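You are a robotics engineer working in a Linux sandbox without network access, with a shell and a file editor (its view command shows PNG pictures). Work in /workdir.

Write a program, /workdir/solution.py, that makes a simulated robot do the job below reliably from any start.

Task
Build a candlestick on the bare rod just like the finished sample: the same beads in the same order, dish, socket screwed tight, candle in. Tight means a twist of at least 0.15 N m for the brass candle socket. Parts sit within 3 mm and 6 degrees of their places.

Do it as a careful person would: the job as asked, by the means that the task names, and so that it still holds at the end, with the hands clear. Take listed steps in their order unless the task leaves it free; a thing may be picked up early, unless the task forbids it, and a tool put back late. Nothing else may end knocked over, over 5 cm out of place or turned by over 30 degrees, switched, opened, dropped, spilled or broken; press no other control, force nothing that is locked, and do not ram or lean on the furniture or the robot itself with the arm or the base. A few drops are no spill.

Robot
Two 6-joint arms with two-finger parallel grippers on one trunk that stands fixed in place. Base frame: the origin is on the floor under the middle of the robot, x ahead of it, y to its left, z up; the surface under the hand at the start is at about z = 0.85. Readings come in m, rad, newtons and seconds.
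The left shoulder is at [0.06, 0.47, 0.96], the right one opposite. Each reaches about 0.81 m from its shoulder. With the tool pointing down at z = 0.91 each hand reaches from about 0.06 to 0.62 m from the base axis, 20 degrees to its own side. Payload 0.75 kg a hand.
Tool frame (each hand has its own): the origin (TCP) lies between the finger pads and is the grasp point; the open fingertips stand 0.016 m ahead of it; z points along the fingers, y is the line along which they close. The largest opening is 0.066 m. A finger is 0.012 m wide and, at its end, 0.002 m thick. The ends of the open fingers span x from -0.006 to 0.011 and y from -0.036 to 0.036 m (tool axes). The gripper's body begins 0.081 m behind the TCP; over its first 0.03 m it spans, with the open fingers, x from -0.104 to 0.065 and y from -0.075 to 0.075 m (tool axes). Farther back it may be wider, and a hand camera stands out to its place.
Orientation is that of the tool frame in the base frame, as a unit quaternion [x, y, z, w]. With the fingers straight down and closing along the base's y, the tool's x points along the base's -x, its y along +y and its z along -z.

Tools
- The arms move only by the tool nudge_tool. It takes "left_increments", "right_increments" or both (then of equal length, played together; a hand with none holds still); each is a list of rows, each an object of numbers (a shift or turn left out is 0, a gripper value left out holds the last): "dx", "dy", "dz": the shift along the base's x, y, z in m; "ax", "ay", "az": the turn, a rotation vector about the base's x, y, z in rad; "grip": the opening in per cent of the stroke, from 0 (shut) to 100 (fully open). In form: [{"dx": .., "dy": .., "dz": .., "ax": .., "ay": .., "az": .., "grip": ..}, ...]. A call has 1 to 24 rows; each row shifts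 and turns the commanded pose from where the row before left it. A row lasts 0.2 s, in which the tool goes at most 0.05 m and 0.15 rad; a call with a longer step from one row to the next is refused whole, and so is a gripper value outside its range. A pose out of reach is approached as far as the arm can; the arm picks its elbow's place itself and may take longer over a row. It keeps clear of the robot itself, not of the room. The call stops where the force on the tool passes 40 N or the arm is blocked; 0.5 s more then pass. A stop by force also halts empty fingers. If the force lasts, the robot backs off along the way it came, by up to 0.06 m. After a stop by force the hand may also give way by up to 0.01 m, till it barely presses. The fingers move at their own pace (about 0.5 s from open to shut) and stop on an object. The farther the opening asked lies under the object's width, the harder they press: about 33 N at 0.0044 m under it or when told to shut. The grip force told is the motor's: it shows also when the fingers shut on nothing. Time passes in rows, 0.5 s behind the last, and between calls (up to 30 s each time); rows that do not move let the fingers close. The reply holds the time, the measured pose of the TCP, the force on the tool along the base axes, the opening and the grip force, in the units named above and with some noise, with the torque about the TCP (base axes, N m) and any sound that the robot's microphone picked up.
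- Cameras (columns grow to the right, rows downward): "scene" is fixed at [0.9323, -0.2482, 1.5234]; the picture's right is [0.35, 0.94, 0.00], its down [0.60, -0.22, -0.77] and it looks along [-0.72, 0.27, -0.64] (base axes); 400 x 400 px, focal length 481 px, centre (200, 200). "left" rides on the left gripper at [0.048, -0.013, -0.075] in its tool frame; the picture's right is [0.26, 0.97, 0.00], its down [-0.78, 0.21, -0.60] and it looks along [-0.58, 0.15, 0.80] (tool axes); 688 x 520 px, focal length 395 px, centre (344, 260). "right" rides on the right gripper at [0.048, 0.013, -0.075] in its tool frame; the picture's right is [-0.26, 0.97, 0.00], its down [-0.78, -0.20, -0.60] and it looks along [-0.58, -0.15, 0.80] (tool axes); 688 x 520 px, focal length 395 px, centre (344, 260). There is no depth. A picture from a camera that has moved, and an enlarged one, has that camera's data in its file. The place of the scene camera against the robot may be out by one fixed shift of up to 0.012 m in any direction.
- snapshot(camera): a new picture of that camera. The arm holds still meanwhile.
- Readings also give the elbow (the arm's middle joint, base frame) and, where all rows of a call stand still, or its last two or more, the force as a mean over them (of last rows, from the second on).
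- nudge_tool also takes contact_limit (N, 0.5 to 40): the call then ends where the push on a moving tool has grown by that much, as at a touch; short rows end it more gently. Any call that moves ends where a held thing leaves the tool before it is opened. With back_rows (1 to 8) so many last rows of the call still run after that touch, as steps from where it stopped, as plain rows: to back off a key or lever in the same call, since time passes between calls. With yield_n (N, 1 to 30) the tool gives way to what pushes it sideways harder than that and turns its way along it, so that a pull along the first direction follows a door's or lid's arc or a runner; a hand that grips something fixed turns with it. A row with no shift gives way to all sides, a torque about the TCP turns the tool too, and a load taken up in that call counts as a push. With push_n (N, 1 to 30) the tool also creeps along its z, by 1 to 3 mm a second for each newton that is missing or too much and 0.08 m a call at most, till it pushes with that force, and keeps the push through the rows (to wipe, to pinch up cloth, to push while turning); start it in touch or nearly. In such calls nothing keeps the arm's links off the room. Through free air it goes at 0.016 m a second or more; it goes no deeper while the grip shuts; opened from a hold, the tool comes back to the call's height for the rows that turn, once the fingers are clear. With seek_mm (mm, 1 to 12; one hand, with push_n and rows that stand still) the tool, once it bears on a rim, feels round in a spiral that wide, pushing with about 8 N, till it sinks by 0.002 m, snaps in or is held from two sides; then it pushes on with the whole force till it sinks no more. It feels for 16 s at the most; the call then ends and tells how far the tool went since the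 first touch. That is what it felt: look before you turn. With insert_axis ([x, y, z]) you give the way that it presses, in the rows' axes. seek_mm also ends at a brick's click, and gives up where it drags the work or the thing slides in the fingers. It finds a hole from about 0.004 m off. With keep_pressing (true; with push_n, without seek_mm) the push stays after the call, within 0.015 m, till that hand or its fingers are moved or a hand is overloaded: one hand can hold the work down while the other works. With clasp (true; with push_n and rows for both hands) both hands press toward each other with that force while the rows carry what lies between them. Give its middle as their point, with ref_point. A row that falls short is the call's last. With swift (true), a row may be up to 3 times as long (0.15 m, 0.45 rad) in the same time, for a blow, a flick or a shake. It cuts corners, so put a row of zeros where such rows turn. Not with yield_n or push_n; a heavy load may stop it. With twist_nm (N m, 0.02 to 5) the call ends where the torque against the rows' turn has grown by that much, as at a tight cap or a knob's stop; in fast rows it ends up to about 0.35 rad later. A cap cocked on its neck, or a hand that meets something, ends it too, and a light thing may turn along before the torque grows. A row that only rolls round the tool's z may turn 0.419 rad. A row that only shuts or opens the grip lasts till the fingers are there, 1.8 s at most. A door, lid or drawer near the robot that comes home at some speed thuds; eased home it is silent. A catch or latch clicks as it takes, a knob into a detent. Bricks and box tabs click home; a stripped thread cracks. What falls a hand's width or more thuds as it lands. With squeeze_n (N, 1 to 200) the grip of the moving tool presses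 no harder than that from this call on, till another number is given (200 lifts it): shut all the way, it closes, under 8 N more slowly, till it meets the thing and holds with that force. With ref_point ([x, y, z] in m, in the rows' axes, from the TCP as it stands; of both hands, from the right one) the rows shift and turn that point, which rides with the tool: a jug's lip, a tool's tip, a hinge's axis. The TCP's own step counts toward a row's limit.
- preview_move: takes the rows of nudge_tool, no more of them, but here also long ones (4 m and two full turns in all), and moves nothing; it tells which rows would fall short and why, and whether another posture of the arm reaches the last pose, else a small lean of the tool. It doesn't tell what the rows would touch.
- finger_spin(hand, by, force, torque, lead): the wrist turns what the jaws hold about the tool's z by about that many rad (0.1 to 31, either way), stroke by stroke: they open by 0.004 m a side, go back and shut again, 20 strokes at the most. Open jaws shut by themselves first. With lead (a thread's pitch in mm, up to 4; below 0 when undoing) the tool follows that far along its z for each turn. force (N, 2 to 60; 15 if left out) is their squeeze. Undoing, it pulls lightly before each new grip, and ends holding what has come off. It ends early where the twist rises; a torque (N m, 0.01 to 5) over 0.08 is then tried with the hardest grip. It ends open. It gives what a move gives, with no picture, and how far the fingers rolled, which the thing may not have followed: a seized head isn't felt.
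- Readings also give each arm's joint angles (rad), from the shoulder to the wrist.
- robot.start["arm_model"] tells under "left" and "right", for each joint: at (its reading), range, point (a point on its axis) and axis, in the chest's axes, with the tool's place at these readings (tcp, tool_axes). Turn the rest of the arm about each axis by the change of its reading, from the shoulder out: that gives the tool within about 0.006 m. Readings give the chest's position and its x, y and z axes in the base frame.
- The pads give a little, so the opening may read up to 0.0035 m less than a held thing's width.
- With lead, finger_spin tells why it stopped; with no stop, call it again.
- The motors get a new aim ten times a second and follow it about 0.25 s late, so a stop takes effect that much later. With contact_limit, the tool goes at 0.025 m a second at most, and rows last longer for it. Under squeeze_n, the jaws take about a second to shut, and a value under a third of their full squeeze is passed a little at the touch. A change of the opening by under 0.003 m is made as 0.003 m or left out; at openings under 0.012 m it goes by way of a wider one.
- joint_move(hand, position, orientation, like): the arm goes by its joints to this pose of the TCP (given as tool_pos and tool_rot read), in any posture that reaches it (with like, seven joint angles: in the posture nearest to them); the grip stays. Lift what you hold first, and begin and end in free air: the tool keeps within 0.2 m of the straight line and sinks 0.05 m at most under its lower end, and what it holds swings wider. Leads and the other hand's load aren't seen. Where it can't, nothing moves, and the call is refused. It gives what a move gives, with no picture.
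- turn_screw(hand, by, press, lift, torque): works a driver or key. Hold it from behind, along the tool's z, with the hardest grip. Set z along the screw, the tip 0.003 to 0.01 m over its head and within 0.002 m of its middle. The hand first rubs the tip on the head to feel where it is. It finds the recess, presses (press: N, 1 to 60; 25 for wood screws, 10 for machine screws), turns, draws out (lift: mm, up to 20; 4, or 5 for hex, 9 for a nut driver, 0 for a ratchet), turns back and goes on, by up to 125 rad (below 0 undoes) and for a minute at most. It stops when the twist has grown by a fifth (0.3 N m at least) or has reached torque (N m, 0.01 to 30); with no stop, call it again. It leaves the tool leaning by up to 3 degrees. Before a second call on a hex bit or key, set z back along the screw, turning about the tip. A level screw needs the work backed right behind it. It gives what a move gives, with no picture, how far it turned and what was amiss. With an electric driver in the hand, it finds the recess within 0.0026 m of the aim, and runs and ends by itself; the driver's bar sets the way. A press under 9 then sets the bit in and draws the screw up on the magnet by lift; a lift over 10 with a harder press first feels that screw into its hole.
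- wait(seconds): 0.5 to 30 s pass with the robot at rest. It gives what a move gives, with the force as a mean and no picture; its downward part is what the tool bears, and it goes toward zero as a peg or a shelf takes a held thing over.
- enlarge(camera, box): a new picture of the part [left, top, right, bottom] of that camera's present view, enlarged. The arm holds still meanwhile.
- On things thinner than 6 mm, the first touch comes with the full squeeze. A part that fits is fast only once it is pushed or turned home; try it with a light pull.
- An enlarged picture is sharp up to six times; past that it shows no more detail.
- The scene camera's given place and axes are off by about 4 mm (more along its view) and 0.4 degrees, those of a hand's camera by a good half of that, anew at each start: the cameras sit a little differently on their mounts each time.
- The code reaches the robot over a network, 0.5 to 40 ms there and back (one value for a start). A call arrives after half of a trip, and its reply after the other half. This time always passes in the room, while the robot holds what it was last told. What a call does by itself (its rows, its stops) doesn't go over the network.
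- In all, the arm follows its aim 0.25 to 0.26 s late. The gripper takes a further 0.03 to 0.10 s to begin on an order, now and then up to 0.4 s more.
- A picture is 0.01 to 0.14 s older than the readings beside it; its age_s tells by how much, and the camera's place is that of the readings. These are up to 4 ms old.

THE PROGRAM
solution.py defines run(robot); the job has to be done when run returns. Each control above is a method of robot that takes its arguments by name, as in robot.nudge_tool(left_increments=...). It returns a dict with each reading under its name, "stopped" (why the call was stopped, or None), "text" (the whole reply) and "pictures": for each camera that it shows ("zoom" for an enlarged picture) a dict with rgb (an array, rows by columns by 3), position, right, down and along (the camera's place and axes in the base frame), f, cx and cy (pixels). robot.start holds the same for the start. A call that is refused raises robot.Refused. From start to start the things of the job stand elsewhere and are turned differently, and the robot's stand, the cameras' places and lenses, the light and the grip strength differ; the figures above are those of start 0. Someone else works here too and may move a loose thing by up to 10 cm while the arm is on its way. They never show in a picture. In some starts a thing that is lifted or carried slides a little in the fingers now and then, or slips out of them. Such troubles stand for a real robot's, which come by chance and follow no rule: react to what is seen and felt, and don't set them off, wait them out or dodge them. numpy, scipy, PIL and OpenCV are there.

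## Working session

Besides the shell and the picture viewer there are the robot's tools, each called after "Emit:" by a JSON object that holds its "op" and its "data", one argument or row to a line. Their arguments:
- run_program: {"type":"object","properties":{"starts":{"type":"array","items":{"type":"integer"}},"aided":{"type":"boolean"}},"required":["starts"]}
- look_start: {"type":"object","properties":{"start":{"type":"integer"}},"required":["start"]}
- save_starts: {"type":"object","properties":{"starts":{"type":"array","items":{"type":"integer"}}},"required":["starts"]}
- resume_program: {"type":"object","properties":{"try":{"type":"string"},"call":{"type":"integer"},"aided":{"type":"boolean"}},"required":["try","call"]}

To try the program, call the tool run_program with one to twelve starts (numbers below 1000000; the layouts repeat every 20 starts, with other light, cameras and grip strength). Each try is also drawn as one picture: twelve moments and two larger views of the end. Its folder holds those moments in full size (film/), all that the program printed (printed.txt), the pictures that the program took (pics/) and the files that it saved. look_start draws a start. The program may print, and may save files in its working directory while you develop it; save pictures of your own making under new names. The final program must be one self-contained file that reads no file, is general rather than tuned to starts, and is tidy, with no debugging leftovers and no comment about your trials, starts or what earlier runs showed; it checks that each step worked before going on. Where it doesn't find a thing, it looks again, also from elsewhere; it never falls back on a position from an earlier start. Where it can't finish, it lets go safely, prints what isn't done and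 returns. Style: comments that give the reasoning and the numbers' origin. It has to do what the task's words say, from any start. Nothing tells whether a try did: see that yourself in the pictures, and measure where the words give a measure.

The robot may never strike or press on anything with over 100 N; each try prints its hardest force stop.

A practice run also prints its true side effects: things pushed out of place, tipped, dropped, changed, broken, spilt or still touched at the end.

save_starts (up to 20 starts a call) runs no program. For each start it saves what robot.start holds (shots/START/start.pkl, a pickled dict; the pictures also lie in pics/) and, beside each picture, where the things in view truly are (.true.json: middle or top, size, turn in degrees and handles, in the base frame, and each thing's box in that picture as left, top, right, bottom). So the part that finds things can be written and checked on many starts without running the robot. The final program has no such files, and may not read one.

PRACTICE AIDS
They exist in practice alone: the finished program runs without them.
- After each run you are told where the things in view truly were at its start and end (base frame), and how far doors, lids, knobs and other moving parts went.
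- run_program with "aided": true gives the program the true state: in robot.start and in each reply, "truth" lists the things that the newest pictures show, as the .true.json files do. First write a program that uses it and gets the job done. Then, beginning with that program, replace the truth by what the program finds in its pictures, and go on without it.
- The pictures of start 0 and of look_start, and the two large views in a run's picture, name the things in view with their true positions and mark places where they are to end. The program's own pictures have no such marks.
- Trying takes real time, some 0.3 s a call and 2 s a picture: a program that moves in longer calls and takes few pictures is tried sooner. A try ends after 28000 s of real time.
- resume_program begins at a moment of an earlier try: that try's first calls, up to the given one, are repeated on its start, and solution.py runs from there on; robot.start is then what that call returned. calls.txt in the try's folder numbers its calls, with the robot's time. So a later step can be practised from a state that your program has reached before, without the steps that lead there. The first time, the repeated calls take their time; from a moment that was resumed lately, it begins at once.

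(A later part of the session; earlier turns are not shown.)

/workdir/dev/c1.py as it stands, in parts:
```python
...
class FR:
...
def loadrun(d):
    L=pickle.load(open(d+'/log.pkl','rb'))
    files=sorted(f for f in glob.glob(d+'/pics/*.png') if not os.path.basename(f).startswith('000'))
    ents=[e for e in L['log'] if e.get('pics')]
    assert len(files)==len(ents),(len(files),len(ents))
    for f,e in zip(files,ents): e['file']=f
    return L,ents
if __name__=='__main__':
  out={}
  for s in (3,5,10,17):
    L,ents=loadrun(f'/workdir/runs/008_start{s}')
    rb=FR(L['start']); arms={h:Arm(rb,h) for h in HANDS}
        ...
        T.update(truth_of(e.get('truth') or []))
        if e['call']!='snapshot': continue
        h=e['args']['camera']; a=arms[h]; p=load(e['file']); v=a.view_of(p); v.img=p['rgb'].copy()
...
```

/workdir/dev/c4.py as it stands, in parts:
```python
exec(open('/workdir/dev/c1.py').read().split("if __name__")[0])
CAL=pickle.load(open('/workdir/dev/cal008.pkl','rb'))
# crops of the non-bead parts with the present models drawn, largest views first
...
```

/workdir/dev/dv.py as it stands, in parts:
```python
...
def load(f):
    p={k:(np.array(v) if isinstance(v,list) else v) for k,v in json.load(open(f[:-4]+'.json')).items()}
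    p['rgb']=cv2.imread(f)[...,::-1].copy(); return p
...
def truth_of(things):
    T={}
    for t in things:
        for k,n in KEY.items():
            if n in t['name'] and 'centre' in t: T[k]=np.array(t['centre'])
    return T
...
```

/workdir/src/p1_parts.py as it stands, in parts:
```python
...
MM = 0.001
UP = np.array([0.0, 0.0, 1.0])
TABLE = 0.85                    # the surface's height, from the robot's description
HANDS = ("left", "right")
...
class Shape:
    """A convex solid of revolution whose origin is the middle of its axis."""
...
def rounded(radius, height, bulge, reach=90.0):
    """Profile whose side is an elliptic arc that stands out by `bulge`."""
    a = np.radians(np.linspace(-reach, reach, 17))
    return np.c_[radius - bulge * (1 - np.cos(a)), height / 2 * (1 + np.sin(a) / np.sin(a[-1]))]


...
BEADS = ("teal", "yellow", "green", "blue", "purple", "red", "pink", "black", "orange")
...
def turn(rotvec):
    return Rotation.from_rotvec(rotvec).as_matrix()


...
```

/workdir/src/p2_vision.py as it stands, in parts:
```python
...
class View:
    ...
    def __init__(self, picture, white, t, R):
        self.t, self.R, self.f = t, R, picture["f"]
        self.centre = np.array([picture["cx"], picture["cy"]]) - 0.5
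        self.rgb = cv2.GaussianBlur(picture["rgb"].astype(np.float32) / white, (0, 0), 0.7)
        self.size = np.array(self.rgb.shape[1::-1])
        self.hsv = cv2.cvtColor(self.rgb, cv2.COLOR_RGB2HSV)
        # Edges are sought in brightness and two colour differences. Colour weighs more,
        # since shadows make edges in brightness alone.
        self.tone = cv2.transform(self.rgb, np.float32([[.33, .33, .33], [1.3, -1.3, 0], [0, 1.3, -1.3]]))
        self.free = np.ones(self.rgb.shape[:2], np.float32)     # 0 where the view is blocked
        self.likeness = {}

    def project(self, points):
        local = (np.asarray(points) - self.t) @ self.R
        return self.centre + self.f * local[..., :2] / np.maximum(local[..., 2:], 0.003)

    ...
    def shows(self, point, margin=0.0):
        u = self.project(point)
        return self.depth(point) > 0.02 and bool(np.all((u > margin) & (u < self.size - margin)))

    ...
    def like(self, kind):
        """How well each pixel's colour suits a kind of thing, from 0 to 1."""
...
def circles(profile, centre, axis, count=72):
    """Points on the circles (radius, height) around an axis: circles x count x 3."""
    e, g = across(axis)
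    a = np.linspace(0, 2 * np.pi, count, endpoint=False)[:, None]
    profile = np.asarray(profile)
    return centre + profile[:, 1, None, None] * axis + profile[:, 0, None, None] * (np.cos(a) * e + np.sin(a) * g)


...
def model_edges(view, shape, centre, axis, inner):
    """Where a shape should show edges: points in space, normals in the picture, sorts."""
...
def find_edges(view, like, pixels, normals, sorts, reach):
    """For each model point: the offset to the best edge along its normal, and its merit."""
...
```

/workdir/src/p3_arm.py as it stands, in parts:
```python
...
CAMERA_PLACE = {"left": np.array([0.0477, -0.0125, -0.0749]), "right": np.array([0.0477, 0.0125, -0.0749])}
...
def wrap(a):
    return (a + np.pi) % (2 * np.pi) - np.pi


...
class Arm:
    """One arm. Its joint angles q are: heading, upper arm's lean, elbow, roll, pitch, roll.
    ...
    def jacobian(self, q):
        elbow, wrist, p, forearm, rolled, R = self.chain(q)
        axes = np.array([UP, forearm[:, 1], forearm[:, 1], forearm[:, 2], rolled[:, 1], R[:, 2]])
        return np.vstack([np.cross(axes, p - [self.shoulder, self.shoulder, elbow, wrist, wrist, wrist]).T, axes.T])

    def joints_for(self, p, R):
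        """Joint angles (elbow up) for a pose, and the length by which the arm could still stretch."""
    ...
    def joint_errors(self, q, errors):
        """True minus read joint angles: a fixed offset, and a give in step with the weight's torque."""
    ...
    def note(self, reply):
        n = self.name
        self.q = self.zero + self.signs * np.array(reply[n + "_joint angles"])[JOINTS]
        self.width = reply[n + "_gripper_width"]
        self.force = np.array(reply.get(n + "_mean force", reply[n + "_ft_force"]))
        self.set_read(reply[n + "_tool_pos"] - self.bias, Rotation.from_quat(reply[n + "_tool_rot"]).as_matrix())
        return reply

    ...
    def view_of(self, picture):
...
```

View /workdir/dev/m.png

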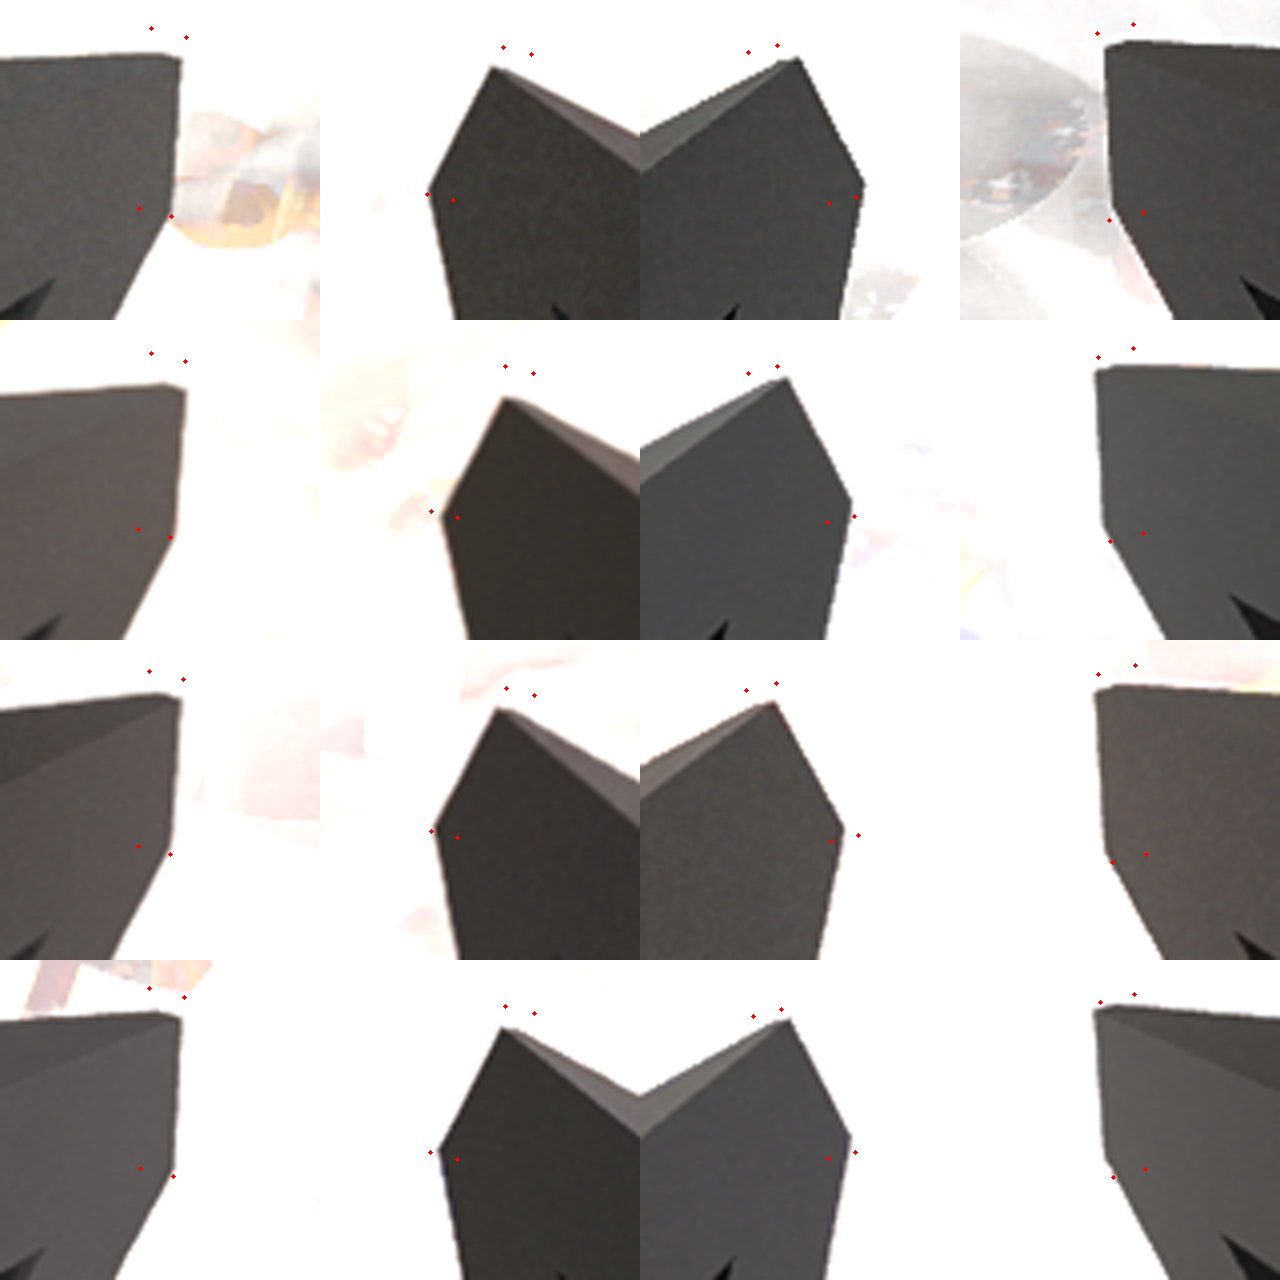

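```bash
cd /workdir; sed -i 's/cv2.GaussianBlur(picture\["rgb"\].astype(np.float32) \/ white, (0, 0), 0.7)/cv2.GaussianBlur((picture["rgb"] \/ white).astype(np.float32), (0, 0), 0.7)/' src/p2_vision.py; python3 dev/c4.py && echo ok
```

```text
ok
```

View /workdir/dev/m.png

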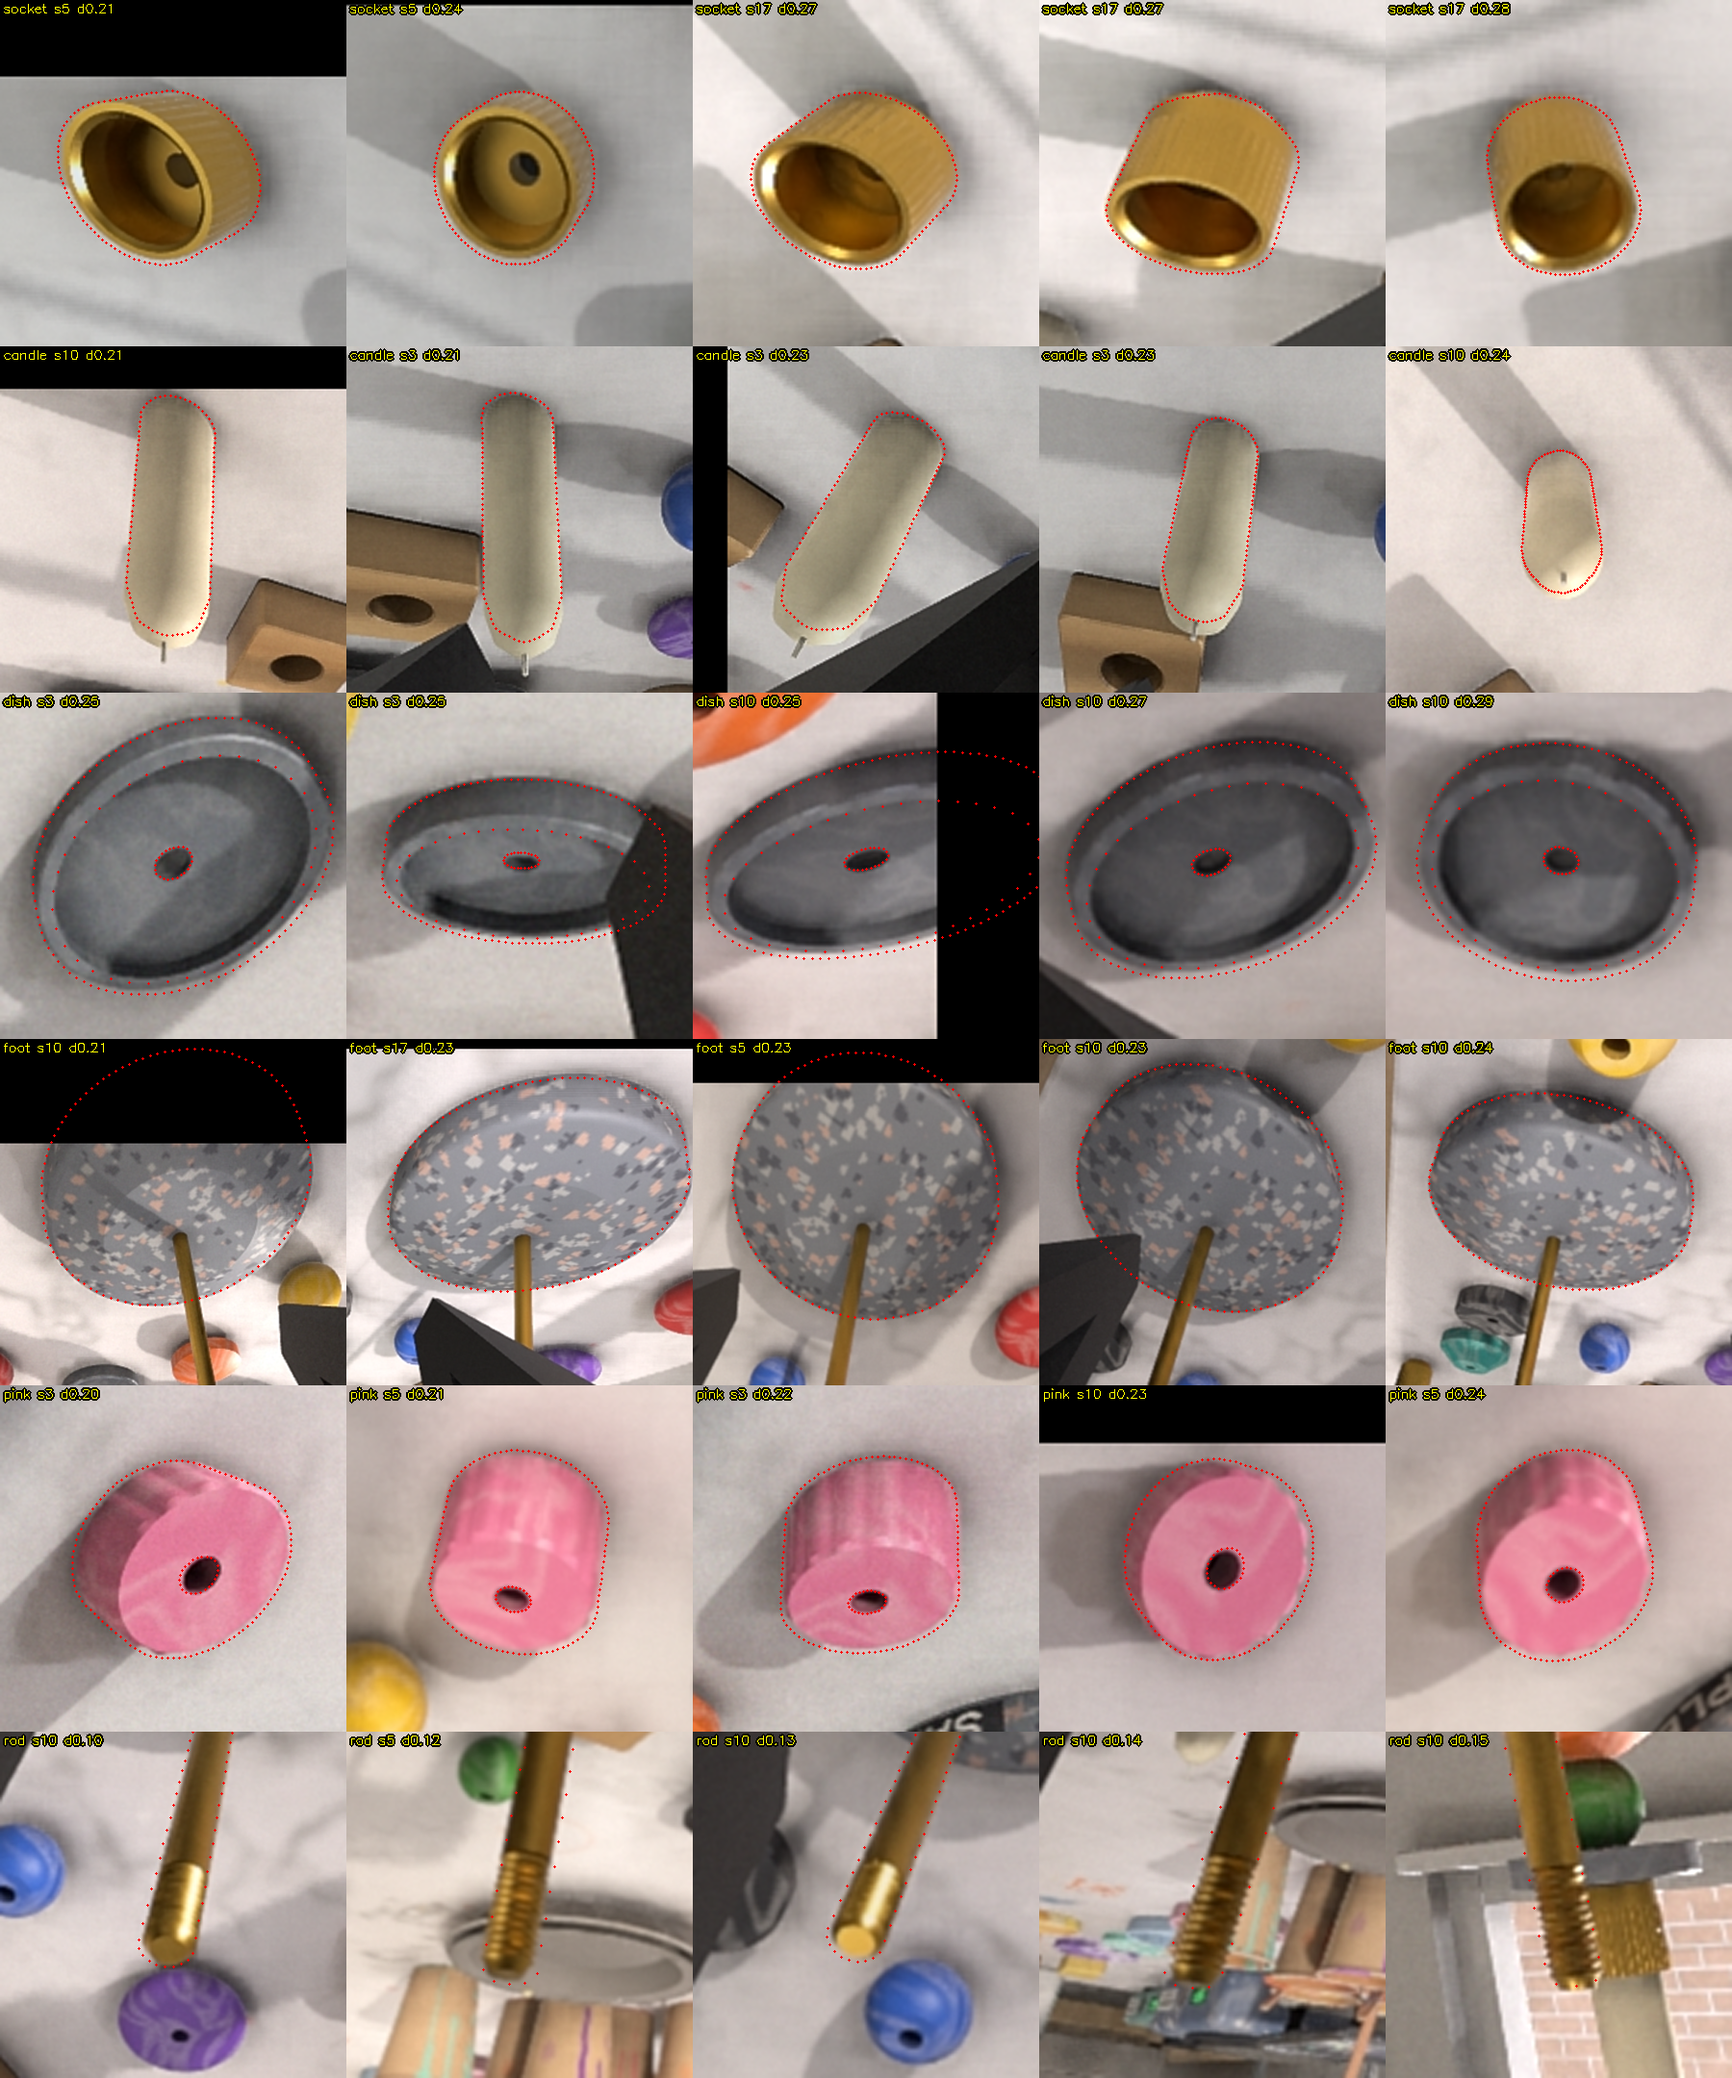

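```bash
cd /workdir; cat > dev/c5.py <<'E'
exec(open('/workdir/dev/c1.py').read().split("if __name__")[0])
np.set_printoptions(precision=2,suppress=True,linewidth=220)
CAL=pickle.load(open('/workdir/dev/cal008.pkl','rb'))
PAR={
 'teal':(lambda p:[(p[0]-p[4],0),(p[0],p[4]),(p[0],p[1]),(p[2],p[3])],[24.8,8,12.5,20,0.5]),
 'ball':(lambda p:rounded(p[0],p[1],p[2],p[3]),[15.3,26,15.3,60]),
 'ring':(lambda p:rounded(p[0],p[1],p[2],p[3]),[24.2,15,7.5,85]),
 'pink':(lambda p:[(p[0]-p[2],0),(p[0],p[2]),(p[0],p[1]-p[2]),(p[0]-p[2],p[1])],[16.6,21,0.5]),
 'black':(lambda p:[(p[0]-p[2],0),(p[0],p[3]),(p[0],p[1]-p[3]),(p[0]-p[2],p[1])],[23.4,12,1.5,1.5]),
 'orange':(lambda p:[(p[2],0),(p[0],p[3]),(p[0],p[1]-p[3]),(p[2],p[1])],[22,20,12,6]),
 'dish':(lambda p:[(p[2],0),(p[0],p[3]),(p[0],p[1]-p[4]),(p[0]-p[4],p[1])],[27.8,9.2,27,1,1]),
 'socket':(lambda p:[(p[2],0),(p[0],p[3]),(p[0],p[1]-p[4]),(p[0]-p[4],p[1])],[13.7,30,9,7,1]),
 'candle':(lambda p:[(p[0]-p[5],0),(p[0],p[5]),(p[0],p[2]),(p[3],p[4]),(p[6],p[1])],[10.5,80,70,8,77,1,3]),
 'foot':(lambda p:[(p[5],0),(p[0],2),(p[0],p[2]),(p[3],p[4]),(p[6],p[1])],[52,22,14,48,19,50,30]),
}
kinds={'ball':('yellow','blue','green'),'ring':('purple','red')}
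views=[]
for s in CAL:
    L,ents=loadrun(f'/workdir/runs/008_start{s}'); rb=FR(L['start']); T=truth_of(L['start']['truth']); arms={}
    for h in HANDS:
        a=arms[h]=Arm(rb,h); a.errors=CAL[s][h][:16]; a.camera_place=CAMERA_PLACE[h]+CAL[s][h][16:]
    for e in ents:
        T.update(truth_of(e.get('truth') or [])); T.update(CAL[s]['T'])
        if e['call']=='snapshot': views.append((s,arms[e['args']['camera']],e['file'],dict(T)))
for it in range(2):
  data={n:[] for n in PAR}
  for s,a,f,T in views:
    v=a.view_of(load(f))
    for n,(fn,p) in PAR.items():
        sh=Shape(fn(p))
        for k in kinds.get(n,(n,)):
            c=T[k].copy(); c[2]=TABLE+sh.height/2
            if not v.shows(c,0) or np.linalg.norm(c-v.t)>(0.3 if k in BEADS else 0.36): continue
            X,N,S=model_edges(v,sh,c,UP,False); u=v.project(X)
            off,m,seen=find_edges(v,v.like(k),u,N,S,3.5)
            ok=seen&(m>0.1)
            if ok.sum()>40: data[n].append(((s,k),v.t,v.R,v.f,v.centre,c[:2],(u+off[:,None]*N)[ok],N[ok],u[ok],v.project(c)))
  for n,(fn,p0) in PAR.items():
    keys=sorted({d[0] for d in data[n]}); m=len(p0)
    def res(x):
        prof=np.array(fn(x[:m]))*MM; r=[]
        for key,t,R,f,cc,c,u,N,_,uc in data[n]:
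            X=circles(prof,np.r_[c+x[m+2*keys.index(key):][:2]*MM,TABLE],UP,90).reshape(-1,3); l=(X-t)@R; w=cc+f*l[:,:2]/l[:,2:]
            N=N*np.sign(np.sum(N*(u-uc),1))[:,None]
            r.append((w@N.T).max(0)-np.sum(u*N,1))
        return np.concatenate(r+[(x[:m]-p0)*0.5,x[m:]*2])
    o=least_squares(res,np.r_[p0,np.zeros(2*len(keys))],loss='cauchy',f_scale=0.5,max_nfev=12,diff_step=None,x_scale=1.0)
    PAR[n]=(fn,list(o.x[:m]))
    if it: print(n,len(data[n]),o.x[:m],'med res %.2f'%np.median(abs(o.fun)))
E
time python3 dev/c5.py
```

```text
teal 20 [24.85  8.77 12.77 19.84  0.72] med res 0.19
ball 54 [15.27 26.   14.58 60.42] med res 0.23
ring 6 [24.2  14.69  6.77 84.76] med res 0.17
pink 10 [16.76 20.82  0.96] med res 0.21
black 27 [23.3  11.64  1.08  0.99] med res 0.18
orange 26 [21.89 19.62 11.82  5.74] med res 0.18
dish 18 [27.83  8.19 27.4   0.45 -0.  ] med res 0.25
socket 14 [13.41 31.05  8.27  5.94  1.4 ] med res 0.27
candle 14 [10.46 80.06 68.11  7.82 76.26  2.28  2.54] med res 0.28
foot 57 [51.88 22.   14.86 50.54 17.   51.52 30.  ] med res 0.22
real	0m23.572s
user	0m29.525s
sys	0m0.844s
```

```bash
cd /workdir; cat > dev/c6.py <<'E'
exec(open('/workdir/dev/c1.py').read().split("if __name__")[0])
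np.set_printoptions(precision=2,suppress=True,linewidth=220)
def moves(d):
    L=pickle.load(open(d+'/log.pkl','rb')); rb=FR(L['start']); out={}
    for h in HANDS:
        a=Arm(rb,h); p,R=a.read; p=p.copy(); rows=[]
        for e in L['log']:
            if h+'_tool_pos' not in e: continue
            mine=e['args'].get(h+'_increments')
            if not mine and e['call']!='wait': continue
            for r in mine or []:
                p=p+[r.get(k,0) for k in('dx','dy','dz')]; R=turn([r.get(k,0) for k in('ax','ay','az')])@R
            a.note(e); q=a.joints_for(*a.read)[0]; qc=a.joints_for(p,R)[0]
            tau=a.jacobian(q).T@np.r_[a.force,e[h+'_wrist_torque']]
            g=a.joint_errors(q,np.r_[[0]*6,1,1,1,1,[0]*6])
            rows.append(dict(q=q,qj=a.q.copy(),qc=qc,tau=tau,g=g,call=e['call'],n=len(mine or []),p=a.read[0]))
        out[h]=rows
    return out
if __name__=='__main__':
  for s in (3,5,10,17):
    M=moves(f'/workdir/runs/008_start{s}')
    for h in HANDS:
        r=M[h]; lead=np.array([wrap(x['qc']-x['q']) for x in r]); tau=np.array([x['tau'] for x in r]); g=np.array([x['g'] for x in r])
        o=[]
        for j in range(6):
            A=np.c_[tau[:,j],g[:,j],np.ones(len(r))]; c=np.linalg.lstsq(A,lead[:,j],rcond=None)[0]
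            o.append('%6.1f %5.1f (%.1f/%.1f)'%(c[0]*1e3,c[1]*1e3,np.std(A@c-lead[:,j])*1e3,np.std(lead[:,j])*1e3))
        print(s,h[0],' | '.join(o))
E
python3 dev/c6.py
```

```text
3 l   -5.5   0.0 (5.9/6.1) |   -9.1  -2.8 (14.7/17.4) |   -3.4 -15.8 (12.4/13.3) |    8.3  -3.6 (6.9/7.0) |    0.6  43.0 (14.0/15.0) |    4.6   0.0 (9.4/9.4)
3 r   -4.2   0.0 (5.5/5.6) |   -9.7   0.6 (14.5/15.4) |   -5.3 -35.7 (5.5/10.1) |    6.6  23.7 (7.4/7.9) |    1.6  21.5 (10.3/10.7) |  -11.8   0.0 (9.3/9.3)
5 l   -4.4   0.0 (6.7/6.8) |   -8.7  -3.1 (16.0/19.4) |   -4.2 -19.1 (8.5/10.3) |    1.4  22.2 (5.9/6.8) |    2.1 -12.5 (11.0/11.2) |  -36.7   0.0 (9.1/9.1)
5 r   -9.1   0.0 (6.4/6.7) |  -10.0  -1.7 (15.4/17.0) |   -4.5 -22.8 (9.6/11.8) |   -5.1  13.8 (5.6/6.1) |    1.3  42.7 (10.3/11.3) |   28.7   0.0 (8.3/8.3)
10 l   -4.7   0.0 (8.5/8.6) |   -9.7  -2.9 (15.2/18.7) |   -2.9   9.0 (10.3/11.0) |   -4.0  23.6 (6.1/7.0) |   -0.7 -58.1 (10.5/12.1) |   10.1   0.0 (9.5/9.5)
10 r   -6.1   0.0 (6.1/6.2) |  -11.1  -2.3 (16.5/18.6) |   -3.6 -34.8 (11.1/12.3) |  -11.0  -4.3 (13.2/13.3) |   -1.9   7.8 (13.5/13.6) |   -0.4   0.0 (16.8/16.8)
17 l   -8.2   0.0 (5.2/5.5) |   -7.7  -3.0 (12.5/14.7) |   -4.2  -8.5 (7.2/8.6) |   -5.1   9.3 (5.7/5.9) |    0.9 -18.0 (9.7/9.9) |  -14.7   0.0 (8.7/8.7)
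17 r  -10.7   0.0 (8.5/9.0) |   -6.9  -0.4 (15.5/16.0) |   -5.0 -53.0 (11.6/14.4) |    3.9  34.2 (7.5/8.5) |    3.9  21.3 (12.5/13.0) | -105.7   0.0 (9.6/10.0)
```

```bash
cd /workdir; cat > dev/c7.py <<'E'
exec(open('/workdir/dev/c6.py').read().split("if __name__=='__main__':\n  for s in (3,5,10,17):\n    M")[0])
np.set_printoptions(precision=1,suppress=True,linewidth=220,formatter={'float':lambda x:'%6.1f'%x})
r=moves('/workdir/runs/008_start5')['right']
for a,b in list(zip(r[:-1],r[1:]))[8:62]:
    print(b['call'][0],'%2d'%b['n'],wrap(b['qc']-a['qc'])*1e3,wrap(b['q']-a['q'])*1e3,wrap(b['qc']-b['q'])*1e3,b['tau']*[10,10,10,100,100,100])
E
python3 dev/c7.py
```

```text
w  0 [   0.0    0.0    0.0    0.0    0.0    0.0] [   0.0   -0.7    0.1    0.0    0.6    0.0] [  16.3   -8.0   18.0  -15.5  -17.3   17.1] [   0.5    0.5   -3.9    6.3  -33.4   -3.0]
w  0 [   0.0    0.0    0.0    0.0    0.0    0.0] [  -0.1   -1.8    1.2   -0.6   -1.3   -0.2] [  16.4   -6.2   16.8  -15.0  -16.1   17.3] [  -0.2    0.7   -3.1    2.3  -26.1   -0.0]
w  0 [   0.0    0.0    0.0    0.0    0.0    0.0] [   0.0   -0.6   -0.3    0.0    0.9    0.0] [  16.3   -5.5   17.1  -15.0  -17.0   17.3] [  -0.8    0.6   -2.1   -6.9  -21.8   -0.0]
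w  0 [   0.0    0.0    0.0    0.0    0.0    0.0] [   0.0   -0.6   -0.3    0.0    0.9    0.0] [  16.3   -4.9   17.4  -15.0  -17.9   17.2] [   0.0    0.6   -2.1    1.8  -19.6   -1.0]
w  0 [   0.0    0.0    0.0    0.0    0.0    0.0] [  -0.7   -0.5    0.0    0.0    0.5   -0.7] [  17.0   -4.4   17.4  -15.0  -18.4   17.9] [   0.5    0.4   -1.2    3.7  -13.0   -0.0]
w  0 [   0.0    0.0    0.0    0.0    0.0    0.0] [   0.0    0.1   -0.4    0.0    0.3    0.0] [  17.0   -4.5   17.8  -15.0  -18.7   17.9] [   0.3   -0.3   -2.8   -2.3  -15.7   -4.0]
w  0 [   0.0    0.0    0.0    0.0    0.0    0.0] [   0.2   -0.2   -0.2    0.0    0.4    0.2] [  16.8   -4.2   18.0  -15.0  -19.1   17.7] [  -0.2    1.3   -1.1    0.3  -18.9    2.0]
w  0 [   0.0    0.0    0.0    0.0    0.0    0.0] [   0.4   -1.6    0.7   -0.6   -1.0    0.3] [  16.4   -2.6   17.3  -14.4  -18.1   17.4] [   0.0    0.6   -0.3   -1.2  -11.6   -2.0]
w  0 [   0.0    0.0    0.0    0.0    0.0    0.0] [   0.0    0.1   -0.4    0.0    0.3    0.0] [  16.4   -2.7   17.7  -14.4  -18.5   17.4] [  -0.4    0.9   -0.3   -8.9   -6.3   -0.0]
w  0 [   0.0    0.0    0.0    0.0    0.0    0.0] [   0.0    0.0    0.0    0.0    0.0    0.0] [  16.4   -2.7   17.7  -14.4  -18.5   17.4] [   0.7    0.7   -1.0    2.6  -11.5   -7.0]
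w  0 [   0.0    0.0    0.0    0.0    0.0    0.0] [   0.2   -0.2   -0.2   -0.0    0.4    0.2] [  16.1   -2.4   17.8  -14.4  -18.9   17.2] [   0.1   -0.7   -0.9   -2.4   -1.2   -5.0]
n 10 [  24.4  404.1 -150.4   44.6 -548.8 -263.2] [  29.7  391.9 -125.9   50.7 -551.2 -263.2] [  10.8    9.7   -6.7  -20.5  -16.5   17.1] [   1.6    7.6   21.7    3.4  124.6    3.6]
n  2 [   0.3  -29.7   -8.5   -0.5   -0.4    0.3] [  -1.1   -0.3  -17.6    3.3   -0.8   -2.1] [  12.2  -19.7    2.4  -24.3  -16.0   19.5] [  -0.0   10.4   11.0   -6.1   10.6    0.9]
n  1 [   1.6    0.0   14.7   -5.9   12.2   -0.3] [   1.1   -1.5    2.7   -9.9    6.5    4.1] [  12.7  -18.2   14.4  -20.3  -10.3   15.1] [  -1.9   -1.9  -19.8    1.0 -135.0    2.1]
n  1 [   3.6   -1.3    2.2    0.0    0.0    0.0] [   0.9    0.7    2.6    4.2    2.5   -8.3] [  15.4  -20.2   14.0  -24.5  -12.7   23.4] [   3.4   -4.5  -18.7   15.1 -107.5   -3.9]
n  1 [   0.6   -0.8  -13.9   -0.2   -0.1    0.0] [   0.2   -0.3   -0.3   -0.1    0.6    0.2] [  15.8  -20.7    0.5  -24.6  -13.5   23.2] [  -0.2   10.1    3.0    3.7  -37.0    4.5]
n  1 [  -0.0   -0.0   -2.1   -0.0   -0.0   -0.0] [   3.9   -2.3   -0.1   -4.0   -1.5    4.8] [  11.9  -18.4   -1.6  -20.6  -12.0   18.4] [   0.1   10.8    6.4   -7.6  -10.4   -5.8]
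w  0 [   0.0    0.0    0.0    0.0    0.0    0.0] [   0.5   -1.1    0.2   -0.5   -1.0    0.6] [  11.4  -17.3   -1.7  -20.1  -11.0   17.8] [  -1.0    7.7    2.0   -9.7  -28.9   -0.6]
n  6 [ 111.5  251.2 -172.9  -43.8  245.9   17.9] [ 107.9  221.4 -171.7  -45.5  247.1   21.0] [  15.0   12.6   -2.9  -18.4  -12.2   14.7] [  -2.2    6.6   19.9   -8.9   91.7   -1.0]
n  1 [   2.4    4.9   -0.7    0.1    0.0   -0.1] [   2.9    4.2   -0.9    0.5   -1.3    1.0] [  14.5   13.3   -2.7  -18.8  -10.8   13.7] [  -4.1   -1.6    8.0  -20.1   80.5    1.0]
w  0 [   0.0    0.0    0.0    0.0    0.0    0.0] [   0.6    0.6   -0.4   -0.0   -0.2    0.6] [  13.8   12.7   -2.2  -18.8  -10.7   13.0] [   0.8    0.3    9.8    6.7   78.2   -6.0]
n 12 [ 553.2  189.3 -307.0 -166.1 -126.5  717.8] [ 557.8  191.7 -299.2 -166.7 -134.6  711.8] [   9.2   10.2  -10.0  -18.2   -2.5   19.1] [  -2.5    6.0   23.0   10.6  150.7    0.6]
n  1 [   0.3  -41.4   22.7    8.3   -8.1    7.6] [   2.5    1.7    3.2   -0.8   -2.1   16.0] [   7.0  -32.8    9.5   -9.0   -8.5   10.7] [   3.5   -6.4  -26.7   -8.6 -170.9   -1.0]
n  2 [  -6.0  -17.8    7.8    7.1   -6.3  -11.1] [   0.1  -21.2    9.7    2.9  -10.7   -5.5] [   0.9  -29.5    7.6   -4.9   -4.2    5.1] [   6.1   -3.0  -23.4    0.6 -166.3   -1.0]
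n  1 [  -1.9   31.2    3.4    0.1   -0.4   -0.0] [  -2.5   -1.2   13.4    4.6  -11.5   -1.3] [   1.5    2.9   -2.4   -9.3    6.9    6.3] [  -0.1   -8.7  -15.0  -12.4  -67.0    3.2]
n  1 [  -1.2  -34.2  -21.3   -0.2    0.7   -0.0] [  -1.0   -3.0  -15.4    1.4    7.8   -3.9] [   1.3  -28.3   -8.3  -11.0   -0.2   10.2] [   6.1   15.8   11.6   33.2    7.7    4.9]
n  1 [  -0.1   37.1    1.5   -4.1    7.7    1.7] [  -2.7   -0.0   -1.6   -2.3    4.7    1.6] [   3.9    8.8   -5.3  -12.7    2.8   10.3] [   0.3    1.4    8.8   13.6   52.9    1.0]
n  1 [   5.1    7.0   12.3    0.1    3.4   -0.0] [   1.9    3.2    4.2   -0.6    5.8    0.8] [   7.1   12.6    2.8  -12.0    0.3    9.4] [  -2.2   -7.4   -6.0   -4.4   -8.6    3.4]
w  0 [   0.0    0.0    0.0    0.0    0.0    0.0] [   0.3   -0.6    2.5   -0.2   -1.8    0.7] [   6.7   13.2    0.3  -11.9    2.2    8.8] [  -0.3  -10.1   -8.8   -6.4  -18.6   -0.0]
n 12 [-285.4 -163.9  272.3  175.7  107.8 -1217.1] [-288.4 -118.9  250.4  183.2  133.1 -1221.2] [   9.8  -31.8   22.2  -19.4  -23.2   12.8] [   1.2    0.9  -17.2   13.6 -143.0    3.5]
n  1 [  16.9   -6.2   20.2  -24.2  -25.8   22.3] [   8.3   -6.6   18.8  -17.2  -20.3   10.6] [  18.4  -31.4   23.6  -26.4  -28.7   24.5] [   0.4   -1.5  -20.4    6.8 -125.3    0.1]
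n  1 [   2.0   37.7   -0.1    0.6    0.0   -0.5] [   4.8    0.6    3.0   -3.7   -1.0    5.4] [  15.6    5.6   20.6  -22.0  -27.6   18.7] [  -3.2  -10.5  -10.6  -17.1   -6.8   -1.0]
n  1 [  -6.3    0.0  -13.3   -0.2   -0.2    0.0] [   0.1    3.4    0.2    0.3   -1.7    0.0] [   9.2    2.2    7.1  -22.5  -26.2   18.7] [   0.7    5.7   20.5    4.6  109.4   -0.0]
n  1 [  -0.4  -39.2   -1.8   -0.5   -0.1    0.4] [  -0.6   -3.8   -6.2   -3.1    2.3    2.8] [   9.3  -33.2   11.5  -19.9  -28.6   16.3] [  -0.8    9.3    5.2   -0.8  -19.7    2.0]
n  1 [   8.1   36.8   12.3    0.7    0.3   -0.4] [   4.9   -1.0    1.9   -0.0   -1.0   -0.8] [  12.5    4.5   21.8  -19.3  -27.3   16.7] [   0.0  -13.8  -12.9    3.0  -15.5    1.0]
n  1 [  -9.2    1.4    1.7    0.0    0.0    0.0] [  -3.6    0.0    5.3    0.6   -1.4   -0.9] [   6.9    5.8   18.2  -19.8  -25.9   17.6] [   2.4   -6.0   -5.6   14.9    5.3    1.0]
w  0 [   0.0    0.0    0.0    0.0    0.0    0.0] [  -0.0    1.4   -0.1   -1.7    1.0    3.1] [   6.9    4.5   18.2  -18.1  -26.9   14.5] [   1.4   -8.2   -7.0    8.1    0.8    2.0]
n 10 [-489.7   -3.6 -103.8  202.7 -139.4 -103.4] [-490.5    5.7  -98.0  201.5 -131.2 -103.0] [   7.8   -4.8   12.4  -16.8  -35.1   14.0] [   3.0    9.7   23.3  -15.2  131.1   -2.4]
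n  1 [  -0.6  -42.0   -0.8   -0.6    0.1    0.4] [  -1.8  -10.6   -0.8    1.3   -0.9    5.2] [   9.1  -36.1   12.4  -18.8  -34.1    9.2] [   2.4    6.4   -0.9    2.2  -26.9   -0.4]
n  1 [  -0.3   37.3    9.4    0.6    0.2   -0.3] [   0.0   -0.9    4.4   -0.7   -7.4   -3.7] [   8.7    2.1   17.5  -17.4  -26.5   12.6] [   0.7   -3.9   -0.9    1.5    8.3   -2.4]
n  1 [   6.7    0.9    2.5    0.0    0.0    0.0] [   3.9    4.6   -1.8   -0.8    6.7    5.5] [  11.5   -1.6   21.7  -16.6  -33.1    7.1] [   4.1   -3.9    3.1   17.3   53.3   -1.4]
n  1 [  -7.8    0.1  -11.3   -0.1   -0.2   -0.0] [  -2.7    1.8   -0.0    0.7    0.9   -5.7] [   6.5   -3.3   10.4  -17.4  -34.3   12.8] [   2.3   -1.9   11.7    3.6  107.9    0.2]
n  1 [  -0.3  -34.4   -1.7   -0.4   -0.2    0.3] [   0.6    0.2   -4.9   -1.8   -2.0    4.0] [   5.6  -38.0   13.7  -16.1  -32.5    9.1] [   4.4   12.1   13.1    8.6   34.0    1.4]
n  1 [   0.0   -3.1   11.4    0.1    0.2    0.1] [  -3.4   -5.1    0.0    2.6   -2.0   -7.5] [   9.0  -36.0   25.1  -18.7  -30.3   16.6] [  -1.0   -0.4  -21.2    9.2 -142.2   -1.4]
w  0 [   0.0    0.0    0.0    0.0    0.0    0.0] [   0.1   -1.1    1.1   -0.0   -0.0    0.1] [   8.9  -34.9   24.0  -18.6  -30.3   16.5] [  -0.9   -2.4  -21.4   12.7 -135.7   -0.3]
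n 15 [ 886.4  182.3   68.1 -725.2 -341.6 1721.1] [ 891.3  128.5  117.5 -736.9 -390.4 1727.3] [   4.0   18.9  -25.4   -7.0   18.5   10.3] [  -8.0    2.6   18.0   18.7  105.2    4.1]
n  1 [ -17.1  -46.5   -1.3   33.1  -18.9  -23.3] [  -9.2   -2.3  -10.5   30.7   -1.4  -19.1] [  -3.9  -25.4  -16.2   -4.6    1.0    6.1] [   4.5   13.6   11.9   30.1   33.8   -2.7]
n  1 [  -3.2  -10.5   17.4    0.1  -14.5   -2.8] [  -1.3  -12.2    2.9    1.0  -14.4   -1.8] [  -5.7  -23.7   -1.8   -5.5    0.9    5.2] [   6.3   -1.4  -20.4  -11.8 -122.0    2.5]
n  2 [  -2.0   40.2    8.5   -0.0   -0.1    0.1] [  -5.5    0.4   12.5    1.4   -9.0   -2.7] [  -2.1   16.0   -5.8   -6.9    9.8    8.0] [   2.6  -10.6  -11.6   -8.8  -29.3    3.7]
n  1 [   9.2  -40.2   -0.8    0.0    0.2   -0.1] [  -0.2    1.1   -1.8    5.0    3.2   -5.7] [   7.2  -25.2   -4.8  -11.9    6.8   13.6] [   3.3    4.7   -9.4   -8.2  -71.2   -2.5]
n  1 [   1.3   -1.6   -7.1   -0.0    0.0   -0.0] [   3.6   -3.8    1.1   -2.9   -2.0    0.4] [   4.9  -23.1  -12.9   -9.0    8.8   13.2] [  -1.6    9.5    0.7    1.3  -20.2    2.6]
n  1 [  -9.3   41.7    0.7   -0.0   -0.2    0.1] [  -4.8    3.6    0.1    0.8   -1.5    2.6] [   0.5   15.0  -12.3   -9.8   10.1   10.7] [  -4.9   -4.8    7.2   -2.9   64.6    1.0]
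w  0 [   0.0    0.0    0.0    0.0    0.0    0.0] [   0.3    2.0   -1.6   -0.6    2.0    0.8] [   0.2   13.0  -10.7   -9.2    8.1    9.9] [  -1.5   -1.9    6.7   -1.0   54.4   -3.7]
n 15 [-515.1 -929.4  634.2  242.0  135.4 -488.3] [-535.8 -910.5  606.1  266.7  144.4 -524.4] [  20.8   -6.0   17.3  -33.9   -0.9   46.0] [   4.3   -1.4  -14.1    7.7  -99.0    0.4]
```

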